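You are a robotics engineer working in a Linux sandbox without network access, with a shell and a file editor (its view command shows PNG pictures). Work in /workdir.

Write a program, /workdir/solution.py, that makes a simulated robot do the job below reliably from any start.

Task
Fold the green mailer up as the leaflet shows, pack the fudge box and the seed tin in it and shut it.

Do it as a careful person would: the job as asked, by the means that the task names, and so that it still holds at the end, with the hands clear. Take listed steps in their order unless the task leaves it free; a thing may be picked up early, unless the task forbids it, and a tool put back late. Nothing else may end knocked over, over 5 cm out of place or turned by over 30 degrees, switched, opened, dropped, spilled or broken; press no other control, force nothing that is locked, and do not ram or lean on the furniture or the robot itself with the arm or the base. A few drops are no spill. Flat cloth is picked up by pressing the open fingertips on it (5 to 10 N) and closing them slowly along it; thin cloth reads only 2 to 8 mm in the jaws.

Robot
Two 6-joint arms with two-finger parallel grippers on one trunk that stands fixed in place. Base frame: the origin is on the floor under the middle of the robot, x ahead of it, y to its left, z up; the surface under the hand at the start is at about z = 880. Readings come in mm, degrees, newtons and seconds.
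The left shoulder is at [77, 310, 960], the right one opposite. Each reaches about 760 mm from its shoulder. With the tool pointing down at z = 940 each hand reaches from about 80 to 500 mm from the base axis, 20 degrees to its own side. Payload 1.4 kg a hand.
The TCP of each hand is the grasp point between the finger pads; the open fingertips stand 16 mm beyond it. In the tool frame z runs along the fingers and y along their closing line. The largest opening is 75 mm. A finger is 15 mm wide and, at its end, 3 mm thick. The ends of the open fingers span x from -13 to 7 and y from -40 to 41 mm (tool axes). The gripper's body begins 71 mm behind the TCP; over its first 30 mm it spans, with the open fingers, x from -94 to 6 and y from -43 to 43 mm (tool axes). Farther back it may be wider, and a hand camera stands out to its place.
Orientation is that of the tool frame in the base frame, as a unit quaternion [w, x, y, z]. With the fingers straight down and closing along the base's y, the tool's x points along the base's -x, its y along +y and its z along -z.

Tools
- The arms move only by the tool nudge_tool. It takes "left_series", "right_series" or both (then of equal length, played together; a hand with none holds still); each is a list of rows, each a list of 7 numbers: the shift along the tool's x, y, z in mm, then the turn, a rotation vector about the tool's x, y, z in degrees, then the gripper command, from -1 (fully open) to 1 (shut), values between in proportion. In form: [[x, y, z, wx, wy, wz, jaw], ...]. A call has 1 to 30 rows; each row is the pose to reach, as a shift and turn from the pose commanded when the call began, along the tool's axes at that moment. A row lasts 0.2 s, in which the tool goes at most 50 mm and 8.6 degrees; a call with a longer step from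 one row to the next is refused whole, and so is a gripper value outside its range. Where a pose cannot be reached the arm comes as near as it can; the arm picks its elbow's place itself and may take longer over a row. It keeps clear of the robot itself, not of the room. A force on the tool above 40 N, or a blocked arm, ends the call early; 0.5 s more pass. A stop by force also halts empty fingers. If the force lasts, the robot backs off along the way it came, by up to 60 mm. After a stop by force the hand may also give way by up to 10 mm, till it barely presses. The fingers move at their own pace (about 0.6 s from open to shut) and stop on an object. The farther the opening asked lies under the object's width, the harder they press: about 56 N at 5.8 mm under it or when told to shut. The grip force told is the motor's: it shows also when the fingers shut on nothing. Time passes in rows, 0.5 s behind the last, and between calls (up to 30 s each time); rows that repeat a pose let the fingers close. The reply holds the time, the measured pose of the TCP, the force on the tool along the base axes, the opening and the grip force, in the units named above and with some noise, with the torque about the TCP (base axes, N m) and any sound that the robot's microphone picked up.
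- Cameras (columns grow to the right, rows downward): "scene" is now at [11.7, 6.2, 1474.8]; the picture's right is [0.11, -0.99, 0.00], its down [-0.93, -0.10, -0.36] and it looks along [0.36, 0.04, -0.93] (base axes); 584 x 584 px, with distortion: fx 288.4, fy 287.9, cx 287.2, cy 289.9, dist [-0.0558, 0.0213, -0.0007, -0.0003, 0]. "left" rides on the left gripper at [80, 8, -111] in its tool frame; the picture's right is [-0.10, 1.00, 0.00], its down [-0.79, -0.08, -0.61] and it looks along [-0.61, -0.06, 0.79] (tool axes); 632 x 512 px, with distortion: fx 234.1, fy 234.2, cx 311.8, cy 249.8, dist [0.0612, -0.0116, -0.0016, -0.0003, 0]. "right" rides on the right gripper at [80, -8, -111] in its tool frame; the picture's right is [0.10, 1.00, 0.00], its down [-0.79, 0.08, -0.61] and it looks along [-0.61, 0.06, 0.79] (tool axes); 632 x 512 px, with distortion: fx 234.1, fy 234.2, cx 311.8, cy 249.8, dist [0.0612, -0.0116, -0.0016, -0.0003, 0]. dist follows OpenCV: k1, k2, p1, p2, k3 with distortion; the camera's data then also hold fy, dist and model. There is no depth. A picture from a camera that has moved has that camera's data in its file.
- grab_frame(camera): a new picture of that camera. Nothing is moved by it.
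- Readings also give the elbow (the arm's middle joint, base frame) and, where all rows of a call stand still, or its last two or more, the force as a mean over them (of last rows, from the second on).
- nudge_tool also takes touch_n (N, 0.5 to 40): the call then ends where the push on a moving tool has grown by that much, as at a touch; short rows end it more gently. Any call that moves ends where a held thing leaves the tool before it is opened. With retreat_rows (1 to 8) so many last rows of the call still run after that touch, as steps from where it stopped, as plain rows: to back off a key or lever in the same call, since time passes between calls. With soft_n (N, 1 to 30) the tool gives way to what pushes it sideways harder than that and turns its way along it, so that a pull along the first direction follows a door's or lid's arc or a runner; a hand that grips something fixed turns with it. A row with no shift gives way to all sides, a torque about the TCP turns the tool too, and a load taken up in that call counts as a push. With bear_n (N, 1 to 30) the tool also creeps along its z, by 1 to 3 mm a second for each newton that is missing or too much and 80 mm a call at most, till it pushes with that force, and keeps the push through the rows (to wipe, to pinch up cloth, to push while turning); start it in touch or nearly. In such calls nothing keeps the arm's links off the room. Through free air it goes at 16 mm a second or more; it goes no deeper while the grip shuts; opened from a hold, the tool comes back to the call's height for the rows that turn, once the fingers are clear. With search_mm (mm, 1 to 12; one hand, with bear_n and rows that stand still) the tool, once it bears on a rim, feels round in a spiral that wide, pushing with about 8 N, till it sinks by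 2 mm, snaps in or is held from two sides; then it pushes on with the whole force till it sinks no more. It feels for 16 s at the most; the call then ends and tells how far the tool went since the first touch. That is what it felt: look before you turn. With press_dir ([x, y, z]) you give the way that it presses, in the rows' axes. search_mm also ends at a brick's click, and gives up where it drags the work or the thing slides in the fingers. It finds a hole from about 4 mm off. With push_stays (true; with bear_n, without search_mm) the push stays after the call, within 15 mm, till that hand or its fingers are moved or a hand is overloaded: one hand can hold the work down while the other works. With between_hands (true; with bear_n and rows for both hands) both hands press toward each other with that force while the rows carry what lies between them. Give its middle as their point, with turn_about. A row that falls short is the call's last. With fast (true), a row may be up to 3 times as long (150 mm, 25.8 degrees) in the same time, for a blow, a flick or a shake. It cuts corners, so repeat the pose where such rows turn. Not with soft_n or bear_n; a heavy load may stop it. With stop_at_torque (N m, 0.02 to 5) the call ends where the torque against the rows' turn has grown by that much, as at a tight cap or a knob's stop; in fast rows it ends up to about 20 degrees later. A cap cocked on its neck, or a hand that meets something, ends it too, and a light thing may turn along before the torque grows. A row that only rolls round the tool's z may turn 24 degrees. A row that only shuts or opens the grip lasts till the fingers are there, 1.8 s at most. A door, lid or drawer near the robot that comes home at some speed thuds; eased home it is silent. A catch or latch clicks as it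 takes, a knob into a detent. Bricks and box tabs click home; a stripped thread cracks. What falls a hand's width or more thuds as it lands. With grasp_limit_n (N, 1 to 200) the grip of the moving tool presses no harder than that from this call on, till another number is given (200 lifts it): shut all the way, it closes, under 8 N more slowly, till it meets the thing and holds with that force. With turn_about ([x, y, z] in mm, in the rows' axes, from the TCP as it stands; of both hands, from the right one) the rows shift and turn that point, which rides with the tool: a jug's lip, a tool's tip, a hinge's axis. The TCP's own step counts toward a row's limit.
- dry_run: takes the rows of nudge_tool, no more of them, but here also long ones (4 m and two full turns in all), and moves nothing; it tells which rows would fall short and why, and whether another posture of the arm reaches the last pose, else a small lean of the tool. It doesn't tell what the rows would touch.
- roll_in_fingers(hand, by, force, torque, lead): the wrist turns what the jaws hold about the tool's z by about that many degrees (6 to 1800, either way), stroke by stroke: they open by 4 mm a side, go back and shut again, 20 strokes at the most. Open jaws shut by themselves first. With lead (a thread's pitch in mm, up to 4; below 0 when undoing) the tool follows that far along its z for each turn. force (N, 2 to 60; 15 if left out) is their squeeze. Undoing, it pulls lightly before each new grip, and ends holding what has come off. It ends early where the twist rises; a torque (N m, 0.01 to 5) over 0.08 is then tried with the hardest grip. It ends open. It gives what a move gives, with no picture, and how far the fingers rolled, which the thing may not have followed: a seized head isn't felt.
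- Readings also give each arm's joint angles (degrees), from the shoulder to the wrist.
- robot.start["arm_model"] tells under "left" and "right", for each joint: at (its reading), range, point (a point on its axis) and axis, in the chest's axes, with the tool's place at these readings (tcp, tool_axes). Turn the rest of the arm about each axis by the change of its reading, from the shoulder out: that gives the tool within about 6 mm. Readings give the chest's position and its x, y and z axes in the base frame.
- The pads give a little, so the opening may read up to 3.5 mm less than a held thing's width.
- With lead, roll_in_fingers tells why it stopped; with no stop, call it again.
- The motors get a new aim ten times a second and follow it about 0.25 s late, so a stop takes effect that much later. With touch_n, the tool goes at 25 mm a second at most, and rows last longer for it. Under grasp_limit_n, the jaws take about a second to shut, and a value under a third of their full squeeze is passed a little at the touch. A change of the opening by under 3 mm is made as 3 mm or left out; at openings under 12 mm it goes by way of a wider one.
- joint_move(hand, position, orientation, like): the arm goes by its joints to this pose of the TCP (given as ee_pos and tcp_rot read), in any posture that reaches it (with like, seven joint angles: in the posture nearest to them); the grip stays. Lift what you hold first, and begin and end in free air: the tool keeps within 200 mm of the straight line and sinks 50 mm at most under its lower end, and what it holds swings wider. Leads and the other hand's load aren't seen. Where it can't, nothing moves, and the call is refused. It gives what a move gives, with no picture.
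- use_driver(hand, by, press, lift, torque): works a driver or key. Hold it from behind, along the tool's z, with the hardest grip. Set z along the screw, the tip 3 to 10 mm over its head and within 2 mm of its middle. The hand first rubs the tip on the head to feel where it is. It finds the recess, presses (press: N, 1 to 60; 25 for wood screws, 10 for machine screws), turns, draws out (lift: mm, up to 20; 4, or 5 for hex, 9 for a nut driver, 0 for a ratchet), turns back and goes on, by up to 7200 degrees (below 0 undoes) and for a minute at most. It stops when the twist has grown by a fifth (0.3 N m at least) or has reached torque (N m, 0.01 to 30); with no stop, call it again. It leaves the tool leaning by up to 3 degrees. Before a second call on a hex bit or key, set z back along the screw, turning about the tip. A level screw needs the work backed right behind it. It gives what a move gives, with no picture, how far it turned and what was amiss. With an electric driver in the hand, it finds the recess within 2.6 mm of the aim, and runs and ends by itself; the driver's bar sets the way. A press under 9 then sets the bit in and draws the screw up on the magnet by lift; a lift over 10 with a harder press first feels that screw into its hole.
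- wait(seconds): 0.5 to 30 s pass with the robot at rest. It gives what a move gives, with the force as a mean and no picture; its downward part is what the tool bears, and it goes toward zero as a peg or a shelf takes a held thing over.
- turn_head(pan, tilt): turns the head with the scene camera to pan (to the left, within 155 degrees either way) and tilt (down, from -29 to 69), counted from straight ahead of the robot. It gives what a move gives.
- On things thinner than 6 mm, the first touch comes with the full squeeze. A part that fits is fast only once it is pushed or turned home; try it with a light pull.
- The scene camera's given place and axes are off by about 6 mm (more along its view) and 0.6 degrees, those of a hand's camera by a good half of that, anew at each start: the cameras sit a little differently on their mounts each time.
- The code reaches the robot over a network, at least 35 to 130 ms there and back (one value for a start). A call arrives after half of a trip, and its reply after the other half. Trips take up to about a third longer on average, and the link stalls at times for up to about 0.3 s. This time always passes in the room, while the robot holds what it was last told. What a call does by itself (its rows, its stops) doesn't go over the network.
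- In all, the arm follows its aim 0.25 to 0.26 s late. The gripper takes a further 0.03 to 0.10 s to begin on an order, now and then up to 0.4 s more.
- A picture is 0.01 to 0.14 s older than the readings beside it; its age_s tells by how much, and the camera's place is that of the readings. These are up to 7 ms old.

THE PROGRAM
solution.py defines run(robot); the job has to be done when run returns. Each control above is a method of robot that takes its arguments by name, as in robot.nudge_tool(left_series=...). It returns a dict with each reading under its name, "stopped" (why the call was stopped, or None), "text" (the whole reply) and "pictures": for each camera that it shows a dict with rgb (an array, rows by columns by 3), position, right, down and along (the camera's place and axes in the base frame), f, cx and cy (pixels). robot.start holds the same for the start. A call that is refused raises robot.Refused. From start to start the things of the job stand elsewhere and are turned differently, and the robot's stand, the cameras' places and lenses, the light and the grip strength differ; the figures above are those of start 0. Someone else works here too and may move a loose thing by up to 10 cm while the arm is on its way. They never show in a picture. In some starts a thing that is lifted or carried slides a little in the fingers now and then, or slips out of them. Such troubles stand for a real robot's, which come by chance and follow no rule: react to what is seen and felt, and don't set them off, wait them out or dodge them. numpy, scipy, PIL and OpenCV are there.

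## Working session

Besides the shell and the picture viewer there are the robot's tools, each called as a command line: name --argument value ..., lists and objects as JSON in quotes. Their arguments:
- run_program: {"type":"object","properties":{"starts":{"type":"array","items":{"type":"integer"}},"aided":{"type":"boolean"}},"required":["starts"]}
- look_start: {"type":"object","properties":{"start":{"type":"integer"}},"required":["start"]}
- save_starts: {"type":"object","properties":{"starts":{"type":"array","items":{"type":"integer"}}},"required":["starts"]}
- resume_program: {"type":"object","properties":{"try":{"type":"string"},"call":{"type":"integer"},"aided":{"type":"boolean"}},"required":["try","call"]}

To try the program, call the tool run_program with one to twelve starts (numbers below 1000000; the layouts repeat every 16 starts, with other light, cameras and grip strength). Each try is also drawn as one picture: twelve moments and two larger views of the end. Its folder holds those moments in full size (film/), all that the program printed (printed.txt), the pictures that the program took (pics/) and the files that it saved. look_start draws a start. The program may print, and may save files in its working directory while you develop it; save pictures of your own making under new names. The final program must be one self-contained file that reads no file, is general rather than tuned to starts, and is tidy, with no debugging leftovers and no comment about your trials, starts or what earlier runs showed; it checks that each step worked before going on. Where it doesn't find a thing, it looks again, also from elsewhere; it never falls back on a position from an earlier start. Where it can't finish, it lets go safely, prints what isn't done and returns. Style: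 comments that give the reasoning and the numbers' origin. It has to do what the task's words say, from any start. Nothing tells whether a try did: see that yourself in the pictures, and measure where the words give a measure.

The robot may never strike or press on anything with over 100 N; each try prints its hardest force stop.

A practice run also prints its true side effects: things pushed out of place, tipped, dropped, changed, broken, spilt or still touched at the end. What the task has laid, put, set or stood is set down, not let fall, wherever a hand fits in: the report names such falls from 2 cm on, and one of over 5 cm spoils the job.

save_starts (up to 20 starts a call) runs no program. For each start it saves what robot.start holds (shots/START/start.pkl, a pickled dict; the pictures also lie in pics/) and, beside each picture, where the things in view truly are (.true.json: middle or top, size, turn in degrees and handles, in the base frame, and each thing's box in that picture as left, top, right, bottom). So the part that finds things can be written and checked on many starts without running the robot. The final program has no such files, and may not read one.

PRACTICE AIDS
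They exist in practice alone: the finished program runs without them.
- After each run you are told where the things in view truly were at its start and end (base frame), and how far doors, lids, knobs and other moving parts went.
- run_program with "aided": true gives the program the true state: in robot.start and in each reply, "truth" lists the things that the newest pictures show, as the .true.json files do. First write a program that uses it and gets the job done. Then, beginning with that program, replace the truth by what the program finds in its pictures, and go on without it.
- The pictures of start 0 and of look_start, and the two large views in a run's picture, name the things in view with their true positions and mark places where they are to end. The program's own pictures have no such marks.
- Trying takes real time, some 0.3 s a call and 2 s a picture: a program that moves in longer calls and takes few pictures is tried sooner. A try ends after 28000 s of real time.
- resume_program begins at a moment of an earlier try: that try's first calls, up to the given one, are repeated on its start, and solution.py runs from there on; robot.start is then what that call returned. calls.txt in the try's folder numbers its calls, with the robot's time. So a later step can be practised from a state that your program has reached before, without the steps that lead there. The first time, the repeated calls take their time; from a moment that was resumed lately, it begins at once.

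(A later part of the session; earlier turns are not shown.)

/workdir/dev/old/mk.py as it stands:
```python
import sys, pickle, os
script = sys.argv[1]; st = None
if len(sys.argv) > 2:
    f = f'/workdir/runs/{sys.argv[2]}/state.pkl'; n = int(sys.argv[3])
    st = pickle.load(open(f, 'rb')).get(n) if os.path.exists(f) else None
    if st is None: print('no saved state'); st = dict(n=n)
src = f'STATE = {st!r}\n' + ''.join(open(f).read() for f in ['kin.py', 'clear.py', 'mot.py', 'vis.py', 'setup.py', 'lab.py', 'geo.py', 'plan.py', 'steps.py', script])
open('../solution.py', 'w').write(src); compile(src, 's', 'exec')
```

```bash
cd /workdir; cat src/e_motion.py src/b_arm.py
```

```text
# ------------------------------------------------------------------------------------ motion

def plan_route(arm, first, last, room):
    """Rows of joint angles from first to last that keep the hand's balls 28 mm from everything,
    or less near the two ends. room gives each ball's clearance for rows of angles."""
    lever = np.array([7, 7, 6, 5, 3.5, 2.5])  # mm that a degree of each joint moves the hand
    at_first, at_last = room(np.array([first, last]))

    def trace(via, step):
        corners = np.vstack([first, via, last])
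        way = np.cumsum(np.r_[0, np.linalg.norm(np.diff(corners, axis=0) * lever, axis=1) + 1e-6])
        along = np.linspace(0, way[-1], int(way[-1] / step) + 3)
        return np.column_stack([np.interp(along, way, q) for q in corners.T]), along

    def judge(via):
        angles, along = trace(via, 22)
        gain = 0.2 * along[:, None]
        wanted = np.minimum(28, np.minimum(at_first + gain, at_last + gain[::-1]))
        short = np.maximum(wanted - room(angles), 0).max(1)
        return along[-1] + 2 * (short**2).sum(), short.max(), via

    # Three corners are shaken at random: now as detours of the tool, now as small changes.
    rng = np.random.default_rng(0)
    ends = arm.chain([first, last])[0]
    cost, short, via = judge(first + np.outer([.2, .5, .8], last - first))
    for k in range(1200):
        if short < 4 and (k == 0 or k > 330):
            break
        if k % 400 < 120:
            shares = np.sort(rng.choice([0, .25, .5, .75, 1], 3))
            detours = rng.uniform([-130, -60, 0], [40, 60, 150]) * rng.random((3, 1))
            trial = [arm.solve(shift(d) @ between(*ends, s))[0] for s, d in zip(shares, detours)]
        else:
            corners = np.vstack([first, via, last])
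            straighter = ((corners[:-2] + corners[2:]) / 2 - via) * rng.random(6)
            shake = rng.normal(size=6) * rng.choice([12, 35, 90]) / lever
            trial = via + (shake if k % 2 else straighter) * rng.choice([0, .5, 1], size=(3, 1))
        cost, short, via = min((cost, short, via), judge(np.clip(trial, arm.LOW + 4, arm.HIGH - 4)),
                               key=lambda verdict: verdict[0])
    if short > 18:
        raise Trouble(f'there is no free way for the {arm.name} hand')
    return trace(via, 4)[0]


class Body:
    """The robot: moves its two arms round the mailer and takes its pictures."""

    def __init__(self, robot):
        self.robot, self.reply = robot, robot.start
        self.left, self.right = self.arms = [Arm(name, robot.start) for name in ('left', 'right')]
        self.scene_error = np.eye(4)
        self.clicks = 0
        # Until it is found, only the height counts: that of an ordinary table.
        self.box = Box(level(400, 150, 740, -90), {})

    def other(self, arm):
        return self.right if arm is self.left else self.left

    def width(self, arm):
        return self.reply[arm.name + '_width']

    def upward_force(self, arm):
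        return self.reply[arm.name + '_force'][2]

    def lag(self, arm):
        """How far the fingertips stand off their aim; in free air the height is good to 1 mm."""
        return apply(arm.true_pose(arm.read(self.reply)), TIP * Z) - apply(arm.aim.pose, TIP * Z)

    def picture(self, camera):
        return View(self.robot.grab_frame(camera=camera)['pictures'][camera])

    def view(self, arm=None):
        """A picture of an arm's camera or of the scene camera, from where that truly is."""
        view = self.picture(arm.name if arm else 'scene')
        view.pose = arm.true_camera(view.pose) if arm else view.pose @ self.scene_error
        return view

    def ease(self, stance):
        """The least room that the aims of a stance (by arm) leave: degrees to a joint's limit, or
        mm to the robot itself, or from the table to all of the hand behind the fingers."""
        rooms, balls = [], {arm: (np.zeros((1, 3)), 0) for arm in self.arms}
        for arm, aim in stance.items():
            angles, margin = arm.angles_for(aim)
            (centres,), radii = arm.balls(angles, aim.gap)
            balls[arm] = centres, radii
            rooms += [margin - 5 if margin > 0 else -99,
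                      (centres[:, 2] - radii)[8:].min() - self.box.pose[2, 3]]
        return min(rooms + [self_clearance(*balls[arm], balls[self.other(arm)]).min()
                            for arm in stance])

    def clear_of_mailer(self, arm, aim):
        (centres,), radii = arm.balls(arm.angles_for(aim)[0], aim.gap)
        return (cKDTree(self.box.cloud()).query(centres)[0] - radii).min() > 6

    def choose(self, options, stances, least=-5, ample=10):
        """The first option whose stances leave ample room, or else the one that leaves most. The
        room may be a little below 0, because the balls are about 5 mm bigger than the hand."""
        best, most = None, least
        for option in options:
            room = np.inf
            for stance in stances(option):
                room = min(room, self.ease(stance))
                if room <= most:
                    break
            else:
                best, most = option, room
                if most > ample:
                    break
        if best is None:
            raise Trouble('it is out of reach')
        return best

    def play(self, rows, **options):
        """Send rows of aims (by arm); the shorter series holds its last aim."""
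        count = max(map(len, rows.values()))
        rows = {arm: aims + aims[-1:] * (count - len(aims)) for arm, aims in rows.items()}
        commands = {arm: [arm.command_for(aim) for aim in aims] for arm, aims in rows.items()}
        for first in range(0, count, 30):
            part = range(first, min(first + 30, count))
            self.reply = self.robot.nudge_tool(**options, **{
                arm.name + '_series': [[*to_six(inv(arm.command) @ commands[arm][k]).tolist(),
                                        float(1 - 2 * rows[arm][k].gap / OPEN)] for k in part]
                for arm in rows})
            for arm in rows:
                arm.aim, arm.command = rows[arm][part[-1]], commands[arm][part[-1]]
            self.clicks += self.reply['text'].count('click')
            if self.reply['stopped'] or 'out of reach' in self.reply['text']:
                # The robot now counts rows from where the hands have got to, the idle one too.
                aims = {arm: [arm.aim] for arm in self.arms}
                for arm in self.arms if self.reply['stopped'] else rows:
                    arm.command, arm.adrift = arm.read(self.reply), True
                    arm.aim = Aim(arm.true_pose(arm.command), arm.aim.gap)
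                # Jaws that slide along a panel look to the robot as if they had lost it.
                slid = re.search(r'row (\d+) .*held thing left', self.reply['text'])
                if not slid:
                    raise Trouble(self.reply['stopped'] or 'a hand fell short of its aim')
                aims.update({arm: rows[arm][first + int(slid[1]) - 1:] for arm in rows})
                return self.move(aims, **options)

    def move(self, ways, step=20, swing=7, hold=0, **options):
        """Take each arm straight through its aims, by at most step mm and swing degrees in a row
        (0.2 s), and stay for hold rows. An aim's opening is asked for all the way to it."""
        rows = {arm: [] for arm in ways}
        for arm, aims in ways.items():
            for last, aim in zip([arm.aim] + aims, aims):
                span = apart(arm.command_for(last), arm.command_for(aim))
                count = int((span / [step, swing]).max()) + 1
                rows[arm] += [Aim(between(last.pose, aim.pose, share), aim.gap,
                                  last.force + share * (aim.force - last.force))
                              for share in np.arange(1, count + 1) / count]
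        count = max(map(len, rows.values())) + hold
        self.play({arm: aims + aims[-1:] * (count - len(aims)) for arm, aims in rows.items()},
                  **options)

    def travel(self, arm, goal, load=()):
        """Take a hand through free air to a goal. load: balls that cover what it carries."""
        cloud = cKDTree(self.box.cloud()[::3])
        other = self.other(arm)
        (others,), other_radii = other.balls(other.solve(other.aim.pose)[0], other.aim.gap)
        gap = max(self.width(arm), goal.gap)

        def room(angles):
            centres, radii = arm.balls(angles, gap, load)
            # Besides the mailer: the goods on the table (30 mm high), and the room to the right
            # of the table and behind the work, where the counter and the leaflet stand.
            to_things = np.min([cloud.query(centres, distance_upper_bound=90)[0],
                                centres[..., 2] - self.box.pose[2, 3] - 30,
                                to_block(centres, [-999, -999, 0], [999, -470, 960]),
                                to_block(centres, [680, -999, 0], [999, 999, 1000])], axis=0)
            to_self = self_clearance(centres, radii, (others[::2], other_radii[::2]))
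            return np.minimum(to_things - radii, to_self + 13)

        arm.command_for(goal)  # raises if it is out of reach
        poses = arm.chain(plan_route(arm, arm.solve(arm.aim.pose)[0], arm.solve(goal.pose)[0],
                                     room))[0]
        # Fast rows of up to 70 mm and 17 degrees, with a soft start and end.
        way = np.cumsum([0] + [(apart(*pair) / [70, 17]).max() for pair in zip(poses, poses[1:])])
        time = np.linspace(0, 1, int(way[-1] * 1.25) + 3)[1:-1]
        stations = way[-1] * (0.55 * time + 0.45 * (1 - np.cos(np.pi * time)) / 2)
        # The jaws do not close before they are clear of whatever they have let go.
        rows = [Aim(poses[k], goal.gap if way[k] > 1.5 else max(goal.gap, arm.aim.gap))
                for k in np.searchsorted(way, stations)]
        self.play({arm: rows + [goal] * 2}, fast=True)
        if arm.adrift or np.linalg.norm(self.lag(arm)) > 15:
            # Only this call takes a pose outright, so it brings the two commands together again.
            x, y, z, w = Rotation.from_matrix(arm.command[:3, :3]).as_quat().tolist()
            self.reply = self.robot.joint_move(
                hand=arm.name, position=arm.command[:3, 3].tolist(), orientation=[w, x, y, z],
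                like=self.reply[arm.name + '_joint angles'])
            arm.adrift = False

    def release(self, arm, gap=38):
        """Stop pressing, open the jaws and draw the hand back along its fingers."""
        loose = Aim(arm.aim.pose, min(max(gap, arm.aim.gap, self.width(arm) + 12 * (arm.aim.gap == 0)),
                                      OPEN))
        back, up = self.choose([(60, 5), (45, 25), (20, 50), (0, 5)],
                               lambda way: [{arm: loose.withdrawn(*way)}])
        self.move({arm: [loose] * 3 + [loose.withdrawn(back, up)]}, step=25, grasp_limit_n=200)


# -------------------------------------------------------------------------------------- arms

TIP = 16  # the fingertips stand this far beyond the TCP
OPEN = 75


class Aim(NamedTuple):
    """Where a hand is truly to be, its opening and the force that it is to exert."""
    pose: np.ndarray
    gap: float
    force: np.ndarray = np.zeros(3)

    def moved(self, motion):
        return self._replace(pose=motion @ self.pose)

    def withdrawn(self, back, up=0):
        """Drawn back along the fingers and lifted, pressing on nothing."""
        return Aim(shift(up * Z) @ self.pose @ shift(-back * Z), self.gap)

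    def opened(self, gap):
        return self._replace(gap=gap)

    def pressing(self, force):
        return self._replace(force=np.asarray(force, float))


class Arm:
    """Kinematics of one arm, and the difference between where it is read and where it is."""

    # Joints of the left arm at the angles HOME, and their ranges, from the robot's arm model.
    HOME = np.array([0, 0, 90, 0, 90, 0])
    POINTS = np.array([[60, 300, 919.1], [80, 300, 960], [80, 300, 1224],
                       [325, 300, 1284], [399, 300, 1284], [434.3, 300, 1284]])
    AXES = np.array([[0, 0, -1], [0, 1, 0], [0, 1, 0], [0, 1, 0], [0, 0, 1], [-1, 0, 0]])
    LOW = np.array([-148, -88, 2, -88, 2, -118])
    HIGH = np.array([173, 118, 175, 88, 178, 118])
    # N m per radian, from how far the hand stays behind its command under a known push.
    STIFFNESS = np.array([330, 330, 190, 20, 13, 10])
    # Sag that the motors do not see, in degrees per metre of the hand's lever. This and the tilt
    # of the mount in placed() belong to the arm's build and were measured with its camera.
    SAG = np.array([0, 1.14, 0.65, 4.5, 6.46, 0])
    # Usual size of what calibrate() finds: offsets of the six joints, a shift of the whole arm,
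    # and the shift and turn of the camera on its mount.
    SPREAD = np.array([.6, .4, .5, 2.5, 1.3, 1.9, 2.5, 1.5, 1, 2, 2, 3.2, .25, .25, .2])

    def __init__(self, name, start):
        self.name = name
        self.side = 1 if name == 'left' else -1
        self.errors = np.zeros(15)
        self.command = self.read(start)
        self.mount = inv(self.command) @ camera_pose(start['pictures'][name])
        self.aim = Aim(self.true_pose(self.command), OPEN)
        self.adrift = True  # command is a reading, which is some mm off what the robot holds

    def read(self, reply):
        w, x, y, z = reply[self.name + '_tcp_rot']
        return pose(Rotation.from_quat([x, y, z, w]).as_matrix(), reply[self.name + '_ee_pos'])

    def chain(self, angles):
        """Tool poses, joint points and joint axes for rows of joint angles."""
        angles = np.atleast_2d(angles) - self.HOME
        T = np.tile(np.eye(4), (len(angles), 1, 1))
        points, axes = [], []
        for point, axis, q in zip(self.POINTS * [1, self.side, 1],
                                  self.AXES * [self.side, 1, self.side], angles.T):
            points.append(T[:, :3, :3] @ point + T[:, :3, 3])
            axes.append(T[:, :3, :3] @ axis)
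            joint = np.tile(np.eye(4), (len(angles), 1, 1))
            joint[:, :3, :3] = Rotation.from_rotvec(np.outer(q, axis), degrees=True).as_matrix()
            joint[:, :3, 3] = point - joint[:, :3, :3] @ point
            T = T @ joint
        tool = pose(turn(V, 90), [565.3, 300 * self.side, 1240])
        return T @ tool, np.stack(points, 1), np.stack(axes, 1)

    def solve(self, T):
        """Joint angles for a tool pose, and the degrees left to the nearest limit (< 0: none)."""
        x, z = T[:3, 0], T[:3, 2]
        wrist = T[:3, 3] - 44 * x - 166.3 * z - [60, 300 * self.side, 960]
        heading = np.arctan2(wrist[1], wrist[0])
        ahead = np.array([np.cos(heading), np.sin(heading), 0])
        across = np.array([-ahead[1], ahead[0], 0])
        # Joints 2 to 4 are parallel: a two-link arm in the upright plane through the wrist.
        pitch = np.arctan2(-z[2], z @ ahead)
        out = np.hypot(wrist[0], wrist[1]) - 20 - 74 * np.cos(pitch)
        up = wrist[2] + 74 * np.sin(pitch)
        upper, fore, reach = 264, np.hypot(245, 60), np.hypot(out, up)
        bend = np.arccos(np.clip((reach**2 - upper**2 - fore**2) / (2 * upper * fore), -1, 1))
        q2 = np.arctan2(out, up) - np.arctan2(fore * np.sin(bend), upper + fore * np.cos(bend))
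        q3 = bend + np.arctan2(60, 245)
        q4 = (pitch - q2 - q3 + 1.5 * np.pi) % (2 * np.pi) - np.pi
        q5 = np.pi / 2 + self.side * np.arcsin(np.clip(z @ across, -1, 1))
        x0 = -ahead * np.sin(pitch) - Z * np.cos(pitch)
        roll = np.arctan2(-T[:3, 1] @ x0, x @ x0)
        q = np.degrees([-self.side * heading, q2, q3, q4, q5, -self.side * roll])
        return q, min((q - self.LOW).min(), (self.HIGH - q).min(), (upper + fore - reach) / 1.5)

    def torques(self, q, point, force):
        """Joint torques (N m) of a force at a point that is given in the tool frame."""
        (T,), (points,), (axes,) = self.chain(q)
        return np.cross(axes, apply(T, point) - points) @ force / 1000

    def offsets(self, q):
        return self.errors[:6] + self.SAG * self.torques(q, [-44, 0, -110], -Z)

    def placed(self):
        """Where the arm as a whole truly stands. The joint offsets are made up for at one
        posture, hand down in front of the shoulder, so the tool is read rightly there."""
        posture = np.array([0, 20, 80, 80, 90, 0])
        read, true = self.chain([posture, posture + self.errors[:6]])[0][:, :3, 3]
        return shift(self.errors[6:9] + [-0.5, 0, 2.8] + read - true) @ about(read, V, -1.13)

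    def true_pose(self, read):
        q = self.solve(read)[0]
        return self.placed() @ self.chain(q + self.offsets(q))[0][0]

    def true_camera(self, read_camera):
        return self.true_pose(read_camera @ inv(self.mount)) @ self.mount @ from_six(self.errors[9:])

    def angles_for(self, aim):
        """The joint angles to command, and the degrees left to a limit. The joints are soft, so
        a force is had by aiming past the spot."""
        q, margin = self.solve(inv(self.placed()) @ aim.pose)
        q += np.degrees(self.torques(q, TIP * Z, aim.force) / self.STIFFNESS) - self.offsets(q)
        return q, min(margin, (q - self.LOW).min(), (self.HIGH - q).min())

    def command_for(self, aim):
        q, margin = self.angles_for(aim)
        if margin < -1:
            raise Trouble(f'the {self.name} hand cannot reach')
        return self.chain(q)[0][0]

    def balls(self, angles, gap, load=()):
        """Centres (for each row of angles) and radii of balls that cover hand and forearm."""
        fingers = [(x, side * (gap / 2 + half), z, half + 5) for side in (-1, 1)
                   for x, z, half in ((-1, 10, 2), (-4, -6, 4), (-9, -24, 8), (-16, -46, 12))]
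        rack = [(x, y, -84, 19) for x in (-79, -56, -32, -9) for y in (-29, 0, 29)]
        rest = [(-44, 0, -115, 33), (-44, 0, -145, 33), (10, 0, -135, 12), (45, 0, -135, 14),
                (87, 8 * self.side, -121, 24), (96, 8 * self.side, -101, 16)]
        hand = np.array(fingers + rack + rest + list(load), float)
        T, joints, _ = self.chain(angles)
        on_hand = hand[:, :3] @ T[:, :3, :3].transpose(0, 2, 1) + T[:, None, :3, 3]
        on_arm = [joints[:, 4]] + [joints[:, 3] + t * (joints[:, 2] - joints[:, 3])
                                   for t in (0, .2, .4, .6, .8)]
        return (np.concatenate([on_hand, np.stack(on_arm, 1)], 1),
                np.concatenate([hand[:, 3], [40, 45, 38, 38, 38, 38]]))


def self_clearance(centres, radii, other):
    """Room of each ball beyond the 38 mm that the robot keeps from its own shoulder plate and
    from the balls of its other arm."""
    to_plate = to_block(centres, np.array([-81, -420, 873]), np.array([145, 420, 893]))
    to_other = np.linalg.norm(centres[..., None, :] - other[0], axis=-1) - other[1]
    return np.minimum(to_plate, to_other.min(-1)) - radii - 38
```

```bash
cd /workdir; cat dev/L; echo; cat dev/sm; echo; dev/sm 078 150 | head -150
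```

```text
#!/bin/bash
# L run from to : log between step headers
grep -v 'travel:\|feel_table' /workdir/runs/$1/log.txt | sed -E 's/<counted//; s/; the commanded pose is now the measured one//; s/ \(the readings are from after the stop\)//; s/ [0-9]+s$//' | awk -v a="$2" -v b="$3" '/^== /{k=$2} k>=a && k<=b' | grep -v '^!! .*stopped in row' | cut -c1-${4:-185}

#!/bin/bash
# summary of the logs of a run number
for d in /workdir/runs/$1_*; do echo "#### $(basename $d)"; grep -E '^==|^!!|>>|FAILED|REFUSED|look [0-9]+ step' $d/log.txt | grep -v 'heard: click' | sed -E 's/ from call / @/; s/look [0-9]+ step //; s/ [0-9]+s$//; s/; the commanded pose is now the measured one//; s/ (L|R)(F|B)E=8[0-9]\/(89|90)//g' | cut -c1-${2:-170}; done

#### 078_start58
== 0 raise the front wall @28 t=38
== 1 lift the lid @62 t=97
== 2 raise the back wall @89 t=132
== 3 fold the left ears in @104 t=161
== 4 fold the right ears in @125 t=191
== 5 lock the right side @145 t=223
== 6 lock the left side @182 t=274
== 7 pack the fudge box @222 t=326
== 8 pack the seed tin @255 t=376
== 9 fold wings and flap in @275 t=401
== 10 shut the lid @328 t=481
== 11 end @347 t=511
#### 078_start59
== 0 raise the front wall @28 t=37
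== 1 lift the lid @62 t=94
== 2 raise the back wall @84 t=126
== 3 fold the left ears in @99 t=156
== 4 fold the right ears in @120 t=186
== 5 lock the right side @140 t=217
== 6 lock the left side @177 t=266
== 7 pack the fudge box @217 t=321
== 8 pack the seed tin @250 t=369
== 9 fold wings and flap in @270 t=394
== 10 shut the lid @323 t=476
== 11 end @342 t=507
#### 078_start63
== 0 raise the front wall @28 t=35
== 1 lift the lid @62 t=91
== 2 raise the back wall @84 t=123
== 3 fold the left ears in @99 t=152
== 4 fold the right ears in @120 t=181
== 5 lock the right side @140 t=212
== 6 lock the left side @177 t=261
== 7 pack the fudge box @225 t=328
== 8 pack the seed tin @258 t=375
== 9 fold wings and flap in @278 t=399
== 10 shut the lid @331 t=478
== 11 end @350 t=507
#### 078_start64
== 0 raise the front wall @28 t=36
== 1 lift the lid @61 t=92
== 2 raise the back wall @83 t=123
== 3 fold the left ears in @98 t=152
== 4 fold the right ears in @119 t=182
== 5 lock the right side @139 t=212
== 6 lock the left side @176 t=260
== 7 pack the fudge box @216 t=312
== 8 pack the seed tin @249 t=360
== 9 fold wings and flap in @269 t=385
== 10 shut the lid @322 t=464
== 11 end @341 t=493
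#### 078_start65
== 0 raise the front wall @28 t=35
== 1 lift the lid @61 t=92
== 2 raise the back wall @83 t=122
== 3 fold the left ears in @98 t=151
== 4 fold the right ears in @119 t=181
== 5 lock the right side @139 t=214
== 6 lock the left side @176 t=264
== 7 pack the fudge box @224 t=327
   >> stopped in row 1 (right hand): the held thing left the tool
!! pack the fudge box: the fudge box is not in the hand
   >> stopped in row 5 (right hand): the held thing left the tool
!! pack the fudge box: the fudge box is not in the hand
   >> stopped in row 1 (right hand): the held thing left the tool
!! pack the fudge box: the fudge box is not in the hand
FAILED RuntimeError: no more goes ['step:1859', 'step:984', 'counted:1857']
#### 078_start67
== 0 raise the front wall @28 t=40
!! raise the front wall: the blank lay too near and had to be slid out first
== 1 lift the lid @85 t=130
== 2 raise the back wall @107 t=164
== 3 fold the left ears in @130 t=207
== 4 fold the right ears in @151 t=238
== 5 lock the right side @171 t=271
== 6 lock the left side @208 t=323
== 7 pack the fudge box @248 t=380
== 8 pack the seed tin @281 t=431
== 9 fold wings and flap in @301 t=456
== 10 shut the lid @354 t=538
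== 11 end @373 t=568
#### 078_start68
== 0 raise the front wall @28 t=39
   >> stopped in row 5 (right hand): the held thing left the tool
== 1 lift the lid @70 t=105
== 2 raise the back wall @92 t=138
== 3 fold the left ears in @107 t=167
== 4 fold the right ears in @128 t=197
== 5 lock the right side @148 t=229
!! lock the right side: the tabs do not click
!! lock the right side: the right hand cannot reach
!! lock the right side: there is no free way for the left hand
FAILED RuntimeError: no more goes ['step:1859', 'step:984', 'counted:1857']
#### 078_start71
== 0 raise the front wall @28 t=38
== 1 lift the lid @62 t=96
== 2 raise the back wall @84 t=128
== 3 fold the left ears in @99 t=157
== 4 fold the right ears in @120 t=185
== 5 lock the right side @140 t=218
== 6 lock the left side @177 t=267
== 7 pack the fudge box @217 t=319
!! pack the fudge box: the fudge box lies out of reach
== 8 pack the seed tin @276 t=402
== 9 fold wings and flap in @309 t=442
== 10 shut the lid @362 t=522
== 11 end @381 t=552
#### 078_start72
== 0 raise the front wall @28 t=36
== 1 lift the lid @75 t=103
== 2 raise the back wall @97 t=137
== 3 fold the left ears in @120 t=179
== 4 fold the right ears in @149 t=219
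== 5 lock the right side @169 t=254
== 6 lock the left side @206 t=306
== 7 pack the fudge box @254 t=373
== 8 pack the seed tin @287 t=421
== 9 fold wings and flap in @307 t=445
== 10 shut the lid @360 t=526
== 11 end @379 t=558
#### 078_start76
== 0 raise the front wall @28 t=36
== 1 lift the lid @63 t=91
== 2 raise the back wall @85 t=127
== 3 fold the left ears in @100 t=155
== 4 fold the right ears in @121 t=184
== 5 lock the right side @141 t=214
== 6 lock the left side @178 t=263
== 7 pack the fudge box @218 t=313
== 8 pack the seed tin @251 t=360
== 9 fold wings and flap in @271 t=384
== 10 shut the lid @324 t=462
== 11 end @343 t=493
#### 078_start77
== 0 raise the front wall @28 t=38
== 1 lift the lid @64 t=99
== 2 raise the back wall @86 t=132
== 3 fold the left ears in @101 t=163
== 4 fold the right ears in @122 t=193
== 5 lock the right side @142 t=226
== 6 lock the left side @179 t=279
== 7 pack the fudge box @219 t=333
== 8 pack the seed tin @252 t=383
== 9 fold wings and flap in @272 t=408
== 10 shut the lid @325 t=489
== 11 end @344 t=520
#### 078_start78
== 0 raise the front wall @28 t=36
== 1 lift the lid @118 t=172
```

```bash
cd /workdir; cat dev/wrap.py; cat dev/mk.py
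```

```text
# ======================================================================== development wrapper
import builtins, pickle, sys, time, zlib, base64, traceback
np.set_printoptions(precision=1, suppress=True, linewidth=250)
NAMES = {'front wall': 'front', 'back wall': 'back', 'lid': 'lid', 'tuck flap': 'flap'}
for _w in ('left', 'right'):
    NAMES.update({f'{_w} {k}': f'{_w} {k}' for k in ('front ear', 'back ear', 'outer wall', 'wall top', 'inner wall')}); NAMES[f'{_w} lid wing'] = f'{_w} wing'
SHORT = {n: 'TILT' if n == 'base' else ''.join(w[0] for w in n.split()).upper() if ' ' in n else n[:2].upper() for n in PANELS}
def log(*a):
    with open('log.txt', 'a') as f: builtins.print(*a, file=f)
def print(*a): log('!!', *a); builtins.print(*a)
FINE = 1.5
def ints(v): return '[' + ' '.join(f'{x:.1f}' if FINE < 1 else str(int(round(x))) for x in v) + ']'

class Spy:
    def __init__(s, robot):
        s.robot, s.start, s.Refused, s.n, s.p = robot, robot.start, robot.Refused, 0, None
        s.ang, s.shown, s.things, s.t, s.pending = {}, {}, {}, robot.start['t'], None; s.note(robot.start)
    def note(s, r):
        s.t = r.get('t', s.t); s.fresh = set()
        for t in r.get('truth', []):
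            s.things[t['name']] = t
            if 'now' in t and t['name'][13:] in NAMES: s.ang[NAMES[t['name'][13:]]] = t['now']; s.fresh.add(NAMES[t['name'][13:]])
    def flush(s):
        if not s.pending: return
        (n, where, r, hands), s.pending = s.pending, None; p = s.p; Mi = inv(p.box.pose); out = f'[{n} {r["t"]:.0f}] {where}'
        for arm in p.arms:
            if arm.name in hands:
                at = apply(Mi @ arm.true_pose(arm.read(r)), TIP * Z)
                out += f" {arm.name[0]}{ints(at)} d{ints(apply(Mi @ arm.aim.pose, TIP * Z) - at)} F{ints(Mi[:3, :3] @ r[arm.name + '_force'])} w{r[arm.name + '_width']:.1f}" + (f"/{r[arm.name + '_finger_force']:.0f}" if r[arm.name + '_finger_force'] > 2 else '')
        m = s.things.get('green mailer')
        if m:
            ms = f" M{ints(m['centre'])}{m['yaw']:.0f}".replace('.0', '') + (f"/{m['tilt']}" if m.get('tilt') else '')
            if ms != s.__dict__.get('ms'): out += ms; s.ms = ms
        for k, a in s.ang.items():
            if abs(a - s.shown.get(k, 0)) > FINE: out += f' {SHORT[k]}={a:.{int(FINE < 1)}f}'; s.shown[k] = a
        log(out)
        extra = [l for l in r['text'].split('\n') if not l.startswith(('t:', 'stops so far', 'left_', 'right_', 'chest', 'head', 'truth')) and 'joints allow' not in l]
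        if extra: log('   >>', ' | '.join(extra)[:330])
    def __getattr__(s, name):
        def call(**k):
            s.flush(); f = sys._getframe(1); chain = []
            while f and f.f_code.co_name != 'run':
                if f.f_code.co_name not in ('play', 'move', 'step', '<lambda>', 'call'): chain.append(f'{f.f_code.co_name}:{f.f_lineno}' if not chain else f.f_code.co_name)
                f = f.f_back
            try: r = getattr(s.robot, name)(**k)
            except s.Refused as e: log('   REFUSED', name, chain, e); raise
            finally: s.n += 1
            s.note(r)
            if name != 'grab_frame': s.pending = (s.n, '<'.join(chain[:2]), r, [h for h in ('left', 'right') if h + '_series' in k or k.get('hand') == h])
            return r
        return call

GOES = 4
class Dev(Packer):
    def step(s, what, action, done):
        n = [0]
        def counted():
            n[0] += 1
            if n[0] > GOES: raise RuntimeError('no more goes')
            action()
        super().step(what, counted, done)
    def picture(s, camera):
        v = super().picture(camera); v.tag = (s.robot.n, camera); return v
    def view(s, arm=None):
        v = super().view(arm); s.taken.append((v.tag, v.pose.copy())); return v
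    def look(s):
        s.taken = []; before, seen = s.box, s.seen; G = [s.box.folds, s.seen, {**s.box.folds, **s.sprung}]; G = [f for k, f in enumerate(G) if f not in G[:k]]; t0 = time.time(); super().look(); r = s.robot; m = r.things.get('green mailer')
        where = sys._getframe(1).f_code.co_name; out = f'   look {r.n} {where} moved{to_six(inv(before.pose) @ s.box.pose)[[0, 1, 5]]}'
        if m: out += f" err{to_six(inv(level(*m['centre'][:2], 740, m['yaw'])) @ s.box.pose)[[0, 1, 5]]}"
        for k in PANELS:
            if before.folds.get(k, 0) != seen.get(k, 0) or (m and abs(s.fold(k) - r.ang.get(k, 0)) > 5): out += f' {SHORT[k]}={s.fold(k):.0f}/{r.ang.get(k, 0):.0f}'
        log(out + f' {time.time() - t0:.0f}s')
        s.looks.append(dict(guesses=G, n=r.n, where=where, views=list(s.taken), pose=before.pose, folds=before.folds, seen=seen, truth=dict(r.ang), M=m, out=tuple(s.box), things={k: r.things.get(k) for k in GOODS}))
        pickle.dump(s.looks, open('looks.pkl', 'wb'))
    def save(s, k):
        d = dict(k=k, n=s.robot.n, arms=[dict(errors=a.errors, command=a.command, mount=a.mount, aim=tuple(a.aim), adrift=a.adrift) for a in s.arms], box=tuple(s.box), ang=dict(s.robot.ang),
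                 clicked=[a.name for a in s.clicked], rest={n: v for n, v in s.__dict__.items() if n not in ('clicked', 'robot', 'reply', 'left', 'right', 'arms', 'box', 'table', 'looks', 'states', 'taken')}, table=(s.table.centre, np.clip(s.table.map, 0, 60).astype(np.uint8)), t=s.robot.t)
        s.states[k] = d; pickle.dump(s.states, open('state.pkl', 'wb'))
    def load(s, d):
        for a, e in zip(s.arms, d['arms']): a.__dict__.update(e); a.aim = Aim(*e['aim'])
        s.box = Box(*d['box']); s.__dict__.update(d['rest']); s.table = Table.__new__(Table); s.table.centre, s.table.map = d['table'][0], d['table'][1].astype(np.float32)
        s.clicked = {a for a in s.arms if a.name in d.get('clicked', ['right'] * (d['k'] > 5) + ['left'] * (d['k'] > 6))}
        s.robot.n = d['n']; s.robot.ang = {**d['ang'], **s.robot.ang}; s.robot.shown = dict(s.robot.ang)

def run(robot):
    spy = Spy(robot); first = 0
    if STATES:
        states = pickle.loads(zlib.decompress(base64.b64decode(STATES)))
        d = min(states, key=lambda d: np.abs(d['arms'][0]['command'][:3, 3] - robot.start['left_ee_pos']).sum() + abs(d['t'] - robot.start['t']) * 10)
        spy.start = dict(robot.start, pictures={h: dict(right=U, down=V, along=Z, position=Z) for h in ('left', 'right')})
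    p = spy.p = Dev(spy); p.looks, p.states, p.taken = [], {}, []
    try:
        if STATES: p.load(d); first = d['k']
        else:
            p.get_ready(); spy.flush(); m = spy.things.get('green mailer')
            log('CAL', *[a.errors.round(1).tolist() for a in p.arms], m and to_six(inv(level(*m['centre'][:2], 740, m['yaw'])) @ p.box.pose))
        if 'experiment' in globals(): experiment(p); spy.flush(); return
        for k, step in enumerate(p.steps()):
            if first <= k <= LAST:
                spy.flush(); log(f'== {k} {step[0]} from call {spy.n} t={spy.t:.0f}'); p.save(k); p.step(*step)
        spy.flush(); log(f'== {LAST + 1} end from call {spy.n} t={spy.t:.0f}'); p.save(LAST + 1)
    except Exception as e:
        spy.flush(); log('FAILED', traceback.format_exc().splitlines()[-1], [f'{f.name}:{f.lineno}' for f in traceback.extract_tb(e.__traceback__)][1:])
"""mk.py final | mk.py LAST [try:step ...]"""
import sys, glob, pickle, zlib, base64
src = ''.join(open(f).read() + '\n' for f in sorted(glob.glob('/workdir/src/[a-z]_*.py')))
import re
src = re.sub(r'\n{4,}', '\n\n\n', src).rstrip() + '\n'
if sys.argv[1] != 'final':
    states = []
    extra = ''.join(open(a).read() for a in sys.argv[2:] if a.endswith('.py'))
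    for a in [a for a in sys.argv[2:] if not a.endswith('.py')]:
        t, k = a.split(':'); d = pickle.load(open(f'/workdir/runs/{t}/state.pkl', 'rb'))[int(k)]; states.append(d); print(t, 'call', d['n'])
    blob = base64.b64encode(zlib.compress(pickle.dumps(states))).decode() if states else ''
    src += open('/workdir/dev/wrap.py').read() + f'\nLAST = {int(sys.argv[1])}\nSTATES = {blob!r}\n' + extra
compile(src, 's', 'exec'); open('/workdir/solution.py', 'w').write(src)
```

```bash
cd /workdir; dev/L 078_start65 7 7 200
```

```text
== 7 pack the fudge box from call 224 t=327
   look 230 approach moved[ 0.7 -1.4  0.3] err[-0.1 -1.1  0.6] LFE=82/90 LBE=80/90 LWT=64/81 RBE=84/90 RWT=87/81
[231 341] slide_tray:1178<best_grip l[-137 32 44] d[-1 0 -2] F[-11 5 4] w75.1 r[86 6 45] d[1 0 -3] F[10 -5 4] w74.5 M[390 128 741]-89
[232 342] slide_tray:1182<best_grip l[-115 4 45] d[2 -4 -3] F[-14 5 8] w74.8 r[110 4 45] d[3 -4 -3] F[7 4 2] w74.5 M[378 104 742]-83
[233 344] slide_tray:1184<best_grip l[-139 1 43] d[1 -1 -1] F[1 -3 2] w75.1 r[138 0 41] d[0 0 1] F[-2 4 -2] w74.5 M[377 102 741]-83
   look 238 stand_back moved[-1.8  4.2  0.3] err[-0.5 -1.   0.8] FR=90/89 BA=88/89 LI=2/-1 FL=-2/-1 LFE=80/90 LBE=80/90 LOW=89/90 LWT=72/81 LIW=97/99 LW=-6/-6 RFE=81/90 RBE=80/90 ROW=89/90 RWT=86/81 R
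[242 357] pack:1587 r[279 68 15] d[0 -1 -2] F[0 -1 1] w74.5
[243 360] pack:1589 r[279 69 14] d[0 -1 -1] F[1 0 2] w49.0/7
[244 361] pack:1593 r[279 68 45] d[0 0 3] F[0 0 -3] w47.9
   >> stopped in row 1 (right hand): the held thing left the tool
!! pack the fudge box: the fudge box is not in the hand
[248 371]  l[-159 -42 204] d[1 0 0] F[0 0 1] w75.1 r[-34 7 108] d[0 -1 -1] F[4 -4 0] w0.0/39
[249 372] release:909 l[-174 -47 266] d[1 0 1] F[1 0 -3] w75.1
[250 374] release:909 r[-35 7 112] d[1 -1 0] F[5 -4 -1] w38.1
   look 256 stand_back moved[ 1.2 -0.1 -0.2] err[ 0.7 -1.1  0.6] LFE=79/90 LBE=79/90 LWT=69/81 RFE=82/90 RBE=82/90
[261 386] pack:1587 r[278 68 15] d[0 0 -2] F[0 0 1] w75.1
[262 390] pack:1589 r[278 69 14] d[1 0 -1] F[0 0 1] w48.6/10
[263 391] pack:1593 r[279 68 45] d[0 0 3] F[1 -1 -3] w48.6/11
   >> stopped in row 5 (right hand): the held thing left the tool
!! pack the fudge box: the fudge box is not in the hand
[267 399]  l[-161 -38 204] d[-1 0 0] F[-1 0 0] w75.1 r[-34 5 109] d[0 1 -2] F[1 -1 0] w0.0/13
[268 400] release:909 l[-176 -44 266] d[1 0 1] F[2 -2 -3] w75.1
[269 402] release:909 r[-34 6 110] d[0 0 1] F[-3 2 0] w38.1
   look 275 stand_back moved[-0.3  0.4 -0. ] err[ 0.3 -0.7  0.6] LFE=78/90 LBE=79/90 LWT=67/81 RFE=83/90 RBE=83/90 RIW=103/98
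[282 417] pack:1587 r[228 25 14] d[-1 0 -1] F[1 -1 2] w75.1
[283 420] pack:1589 r[227 24 14] d[-1 0 -1] F[-1 0 0] w49.0/5
[284 421] pack:1593 r[227 24 46] d[0 1 2] F[-1 2 -3] w49.6
   >> stopped in row 1 (right hand): the held thing left the tool
!! pack the fudge box: the fudge box is not in the hand
[288 429]  l[-160 -38 204] d[0 0 -1] F[1 0 -1] w75.1 r[-33 5 108] d[-1 1 -1] F[5 -3 0] w0.0/7
[289 431] release:909 l[-192 -52 257] d[1 1 1] F[-1 1 1] w75.1
[290 433] release:909 r[-35 7 113] d[1 -1 -1] F[0 0 0] w38.1
   look 296 stand_back moved[ 0.6 -0.2 -0.1] err[ 0.9 -0.9  0.6] LFE=78/90 LBE=78/90 LWT=65/81 RFE=83/90 RBE=83/90 RIW=103/98
FAILED RuntimeError: no more goes ['step:1859', 'step:984', 'counted:1857']
```

```bash
cd /workdir; dev/L 078_start68 0 0 200; dev/L 078_start68 5 5 200 | head -48
```

```text
CAL [-0.6, 0.4, -0.7, 6.6, -1.2, 0.9, 0.2, -2.9, 2.6, -5.6, 1.8, 1.2, -0.3, -0.0, 0.0] [-0.3, 0.3, -0.3, -1.7, 0.3, 2.9, -0.3, 2.9, -2.6, -1.7, -0.1, 1.8, -0.2, -0.0, 0.1] [ 1.8  1.9  1.9  0.   0.  -0
== 0 raise the front wall from call 28 t=39
   look 33 approach moved[-0.6  1.2 -0.2] err[ 1.2  3.1 -0.6]
[34 57] raise_front:1256 l[-7 85 0] d[7 1 5] F[1 1 22] w0.0/43 M[484 166 742]-62
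[43 65] raise_front:1259 r[38 -100 7] d[0 10 0] F[3 -8 6] w74.9
[44 66] raise_front:1261 l[-6 79 -2] d[6 7 7] F[-1 4 23] w0.0/44 r[41 -91 10] d[-3 -3 -4] F[1 -3 1] w74.9
[45 67] raise_front:1273 r[41 -91 10] d[-3 -3 -5] F[2 -11 1] w74.9
[46 68] raise_front:1273 r[41 -91 9] d[-3 -3 -6] F[2 -12 4] w74.9
[47 69] raise_front:1273 r[41 -92 9] d[-3 -3 -7] F[1 -5 6] w74.9
[48 70] raise_front:1273 r[41 -92 8] d[-3 -3 -8] F[2 -11 8] w74.9
[49 70] raise_front:1273 r[41 -91 8] d[-3 -3 -9] F[2 -11 8] w74.9
[50 71] raise_front:1273 r[40 -92 8] d[-2 -3 -11] F[4 -4 10] w74.9
[51 76] raise_front:1275 r[41 -58 121] d[-3 -4 -7] F[0 -7 4] w74.9 M[493 170 777]-62/32 LOW=3 FR=6 BA=32 ROW=2
[52 79] raise_front:1277 r[40 -90 12] d[-2 -1 -1] F[-1 -7 1] w74.9 M[485 166 751]-62/8 FR=1 BA=8
[53 80] raise_front:1279 r[40 -82 17] d[-2 -13 -6] F[0 -3 -1] w74.9 M[485 166 752]-62/9
[54 82] raise_front:1281 l[-12 62 5] d[4 2 5] F[-1 2 22] w45.0
[55 83] raise_front:1282 l[-16 55 3] d[8 9 6] F[-4 3 27] w45.0 M[485 166 748]-62/6 FR=12
[56 86] raise_front:1286 r[43 -73 47] d[-5 -12 -2] F[0 1 -5] w67.3/3 M[488 166 757]-61/14 FR=18 BA=14
[57 88] raise_front:1288 l[-15 62 0] d[7 3 7] F[-1 2 22] w45.4 r[48 -29 35] d[-9 13 8] F[0 -5 9] w23.4/10 M[491 166 741]-59 LOW=1 FR=120 BA=4 ROW=0
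[58 90] raise_front:1294 r[47 -27 32] d[-8 14 7] F[4 -14 14] w24.5/15 FR=124
[59 91] raise_front:1294 r[46 -26 31] d[-6 15 5] F[4 -9 17] w24.8/18 FR=127
[60 94] raise_front:1295 r[46 -26 31] d[-6 15 5] F[4 -8 18] w24.8/18
[61 96] raise_front:1296 r[42 -53 54] d[0 0 0] F[0 1 -1] w22.0 M[491 165 742]-59 FR=87
   >> stopped in row 5 (right hand): the held thing left the tool
[62 98] raise_front:1296 l[-15 60 -1] d[7 4 8] F[0 4 26] w45.4 r[39 -74 100] d[0 -1 1] F[0 0 -1] w22.0 M[491 165 741]-59 FR=73
[63 99] raise_front:1298 l[-12 61 49] d[5 3 8] F[0 0 -2] w45.4 M[488 168 749]-59/7 BA=7
   look 70 stand_back moved[-1.2  4.   3.1] err[ 0.1  2.6 -0.4] TILT=6/0 FR=73/72 BA=8/7 LFE=-0/-1 RFE=-1/-1
== 5 lock the right side from call 148 t=229
   look 152 approach moved[-0.2  0.  -0.1] err[-0.6  2.8 -0.5]
[153 236] pinch:1064<hold_front l[-62 -66 31] d[0 -2 -1] F[0 0 2] w2.2/56 M[392 132 741]-88 FR=87
[154 236] hold_front:1151<lock_right_side l[-62 -67 30] d[0 -1 0] F[-2 -3 6] w2.2/56
   look 158 approach moved[2.2 3.3 0.6] err[2.5 3.1 0.1] FR=76/87
[159 241] raise_side:1394<lock_right_side l[-72 -74 38] d[1 -1 -1] F[1 3 -1] w2.2/56 r[265 -21 30] d[0 1 0] F[0 -2 2] w0.0/42 M[391 134 762]-88/11 LOW=11 FR=77
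[160 242] raise_side:1396<lock_right_side r[222 -21 30] d[0 1 0] F[1 1 1] w0.0/43
[161 244] raise_side:1403<lock_right_side l[-66 -76 30] d[1 1 0] F[0 -2 5] w2.2/56 r[95 -19 114] d[2 -1 -1] F[3 -4 1] w0.0/43 M[391 133 742]-88 LOW=1 ROW=89 RWT=7 RBE=89 RIW=7
[162 245] raise_side:1405<lock_right_side l[-65 -70 30] d[0 0 1] F[-2 -4 6] w2.2/56 r[93 -18 82] d[2 -2 -4] F[2 -2 3] w63.0 M[391 133 741]-87 FR=88 RFE=99 RWT=24 RBE=95 RIW=14
[163 247] release:909<lock_right_side l[-93 -73 87] d[0 2 2] F[1 0 -3] w38.2 M[392 134 741]-88
   look 167 approach moved[-62.5   1.9 -11. ] err[2.4 3.2 0.1] ROW=71/68 RWT=7/12 RIW=6/3
   look 171 approach moved[-6.2  0.6 -0.7] err[ 0.4  3.4 -0.6]
[172 258] pinch:1064<lock_right_side l[-108 47 59] d[-1 1 2] F[-1 -3 0] w2.2/56 M[393 199 742]-100
[173 260] lock_right_side:1461 l[-109 22 44] d[0 3 4] F[0 -3 7] w2.2/56 M[392 199 742]-99 RBE=86
   look 176 lock_right_side moved[-1.1 -0.7 -0. ] err[-0.9  3.7 -0.6] BA=86/86 FL=4/-1
[177 265] roll_over:1417<lock_right_side r[78 -18 52] d[5 -2 -6] F[6 -1 8] w63.0 M[384 225 741]-106 LBE=95 BA=86 RFE=98 ROW=92 RWT=38 RBE=127 RIW=54 LI=-1
[178 266] roll_over:1419<lock_right_side r[68 -11 39] d[24 -9 -24] F[8 -3 25] w40.3/8 M[390 227 741]-102 RFE=92 RWT=17 RBE=98 RIW=96 RW=34
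[179 268] roll_over:1423<lock_right_side r[70 -10 37] d[29 -10 -27] F[8 -4 32] w34.2/23 LBE=94 RWT=15 RBE=95 RIW=104 RW=57
[180 270] roll_over:1424<lock_right_side r[74 -8 37] d[28 -12 -27] F[6 -5 33] w29.9/45 FR=74 RFE=90 ROW=90 RBE=90 RIW=108
[181 271] roll_over:1423<lock_right_side r[72 -8 35] d[28 -12 -25] F[5 -4 29] w33.1/27 M[390 226 741]-102 RWT=17 RW=62
[182 272] roll_over:1424<lock_right_side r[76 -7 35] d[27 -13 -25] F[2 -4 30] w27.7/45 RWT=19 RIW=110 RW=58
[183 273] roll_over:1423<lock_right_side r[74 -6 33] d[27 -14 -23] F[0 -4 25] w36.4/54 M[392 222 742]-101 LBE=92 FR=76 RWT=23 RIW=108 RW=63
[184 275] roll_over:1424<lock_right_side r[75 -5 33] d[29 -15 -23] F[-2 -8 24] w36.4/55 RWT=26
[185 276] roll_over:1423<lock_right_side r[76 -5 32] d[26 -15 -22] F[-2 -7 23] w35.6/51 RWT=28 RW=65
!! lock the right side: the tabs do not click
[186 277] roll_over:1424<lock_right_side r[77 -4 33] d[28 -16 -23] F[-2 -7 22] w36.0/52 RWT=30 RW=62
[187 278]  l[-119 24 47] d[12 1 1] F[-7 -1 2] w2.2/56 r[78 -4 32] d[27 -16 -22] F[-1 -6 22] w35.6/51 FR=78
[188 280] release:909 l[-111 -8 102] d[0 -1 0] F[-1 4 -1] w38.2 M[390 220 756]-100/7 LBE=85 BA=79 RWT=34 RW=77
[189 282] release:909 r[106 -38 70] d[-1 -1 2] F[-2 1 -3] w45.7/3 M[334 185 791]-99/41 RW=39
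   look 194 stand_back moved[-6.4  2.4  0.5] err[-23.3  69.4  -0.1] FR=70/73 BA=107/67 LI=-1/-9 RFE=91/88 RBE=73/83 ROW=67/52 RWT=34/21 RIW=6/64 RW=1/39
   look 198 approach moved[-11.1 107.2  21. ] err[  4.2 106.    0.8] BA=109/65 LI=1/-9 RBE=73/82 ROW=67/51 RWT=34/21 RIW=6/64 RW=1/39
   look 202 approach moved[ 7.3 62.2 17.9] err[ 4.7 95.7 -0.3] FR=55/74 BA=112/67 LI=2/-9 LW=17/12 RBE=73/82 ROW=69/51 RWT=34/21 RIW=6/64 RW=1/39
!! lock the right side: the right hand cannot reach
[203 300]  l[-244 -128 203] d[0 0 1] F[1 -1 1] w74.9 r[43 -154 91] d[-3 1 -3] F[0 -1 0] w39.6
[204 301] release:909 l[-244 -128 206] d[-1 0 3] F[-2 1 -2] w74.9
[205 303] release:909 r[43 -152 94] d[-2 -1 -1] F[0 -6 -1] w39.6
   look 210 stand_back moved[ 21.3  12.2 -20.4] err[ 21.5  86.2 -26.6] FR=55/74 BA=113/69 LI=3/-7 RBE=73/82 ROW=67/51 RWT=33/21 RIW=5/64 RW=0/39
   look 214 approach moved[-1.7 -4.2 -6.3] err[  5.   84.9 -34.9] FR=56/74 BA=111/69 LI=2/-7 RBE=74/82 ROW=62/51 RWT=33/21 RIW=5/64 RW=0/39
[215 316] pinch:1064<hold_front l[-121 125 30] d[-1 0 0] F[0 -2 2] w2.2/56 M[629 173 798]7/57 LBE=87 BA=63 RBE=81 FL=1
[216 320] hold_front:1149<slide l[-62 -69 32] d[0 1 0] F[-1 -3 1] w2.2/56 M[428 105 798]2/57 ROW=45
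[217 320] hold_front:1151<slide l[-63 -70 30] d[1 2 0] F[0 0 8] w2.2/56
[218 322] release:909<slide l[-90 -72 86] d[0 1 2] F[1 -2 -2] w55.4 LBE=85
   look 222 approach moved[ -0.9  50.7 -24. ] err[  13.6   25.4 -116. ] FR=57/73 BA=114/63 LI=4/-8 LOW=-4/1 RBE=74/81 ROW=62/45 RWT=33/20 RIW=5/64 RW=0/38
   look 226 approach moved[-43.6 -62.7  26.8] err[-23.6  92.2 -89.2] FR=56/73 BA=112/63 LI=2/-8 RBE=72/81 ROW=73/45 RWT=34/20 RIW=5/62 RW=0/38
!! lock the right side: there is no free way for the left hand
[227 330]  l[-48 16 87] d[0 -1 1] F[0 -2 0] w39.6 r[188 121 166] d[0 0 3] F[-1 2 0] w74.5
[228 332] release:909 l[-48 14 91] d[1 1 2] F[0 -1 -2] w39.6
[229 334] release:909 r[235 103 203] d[1 -3 1] F[-2 5 1] w74.5
```

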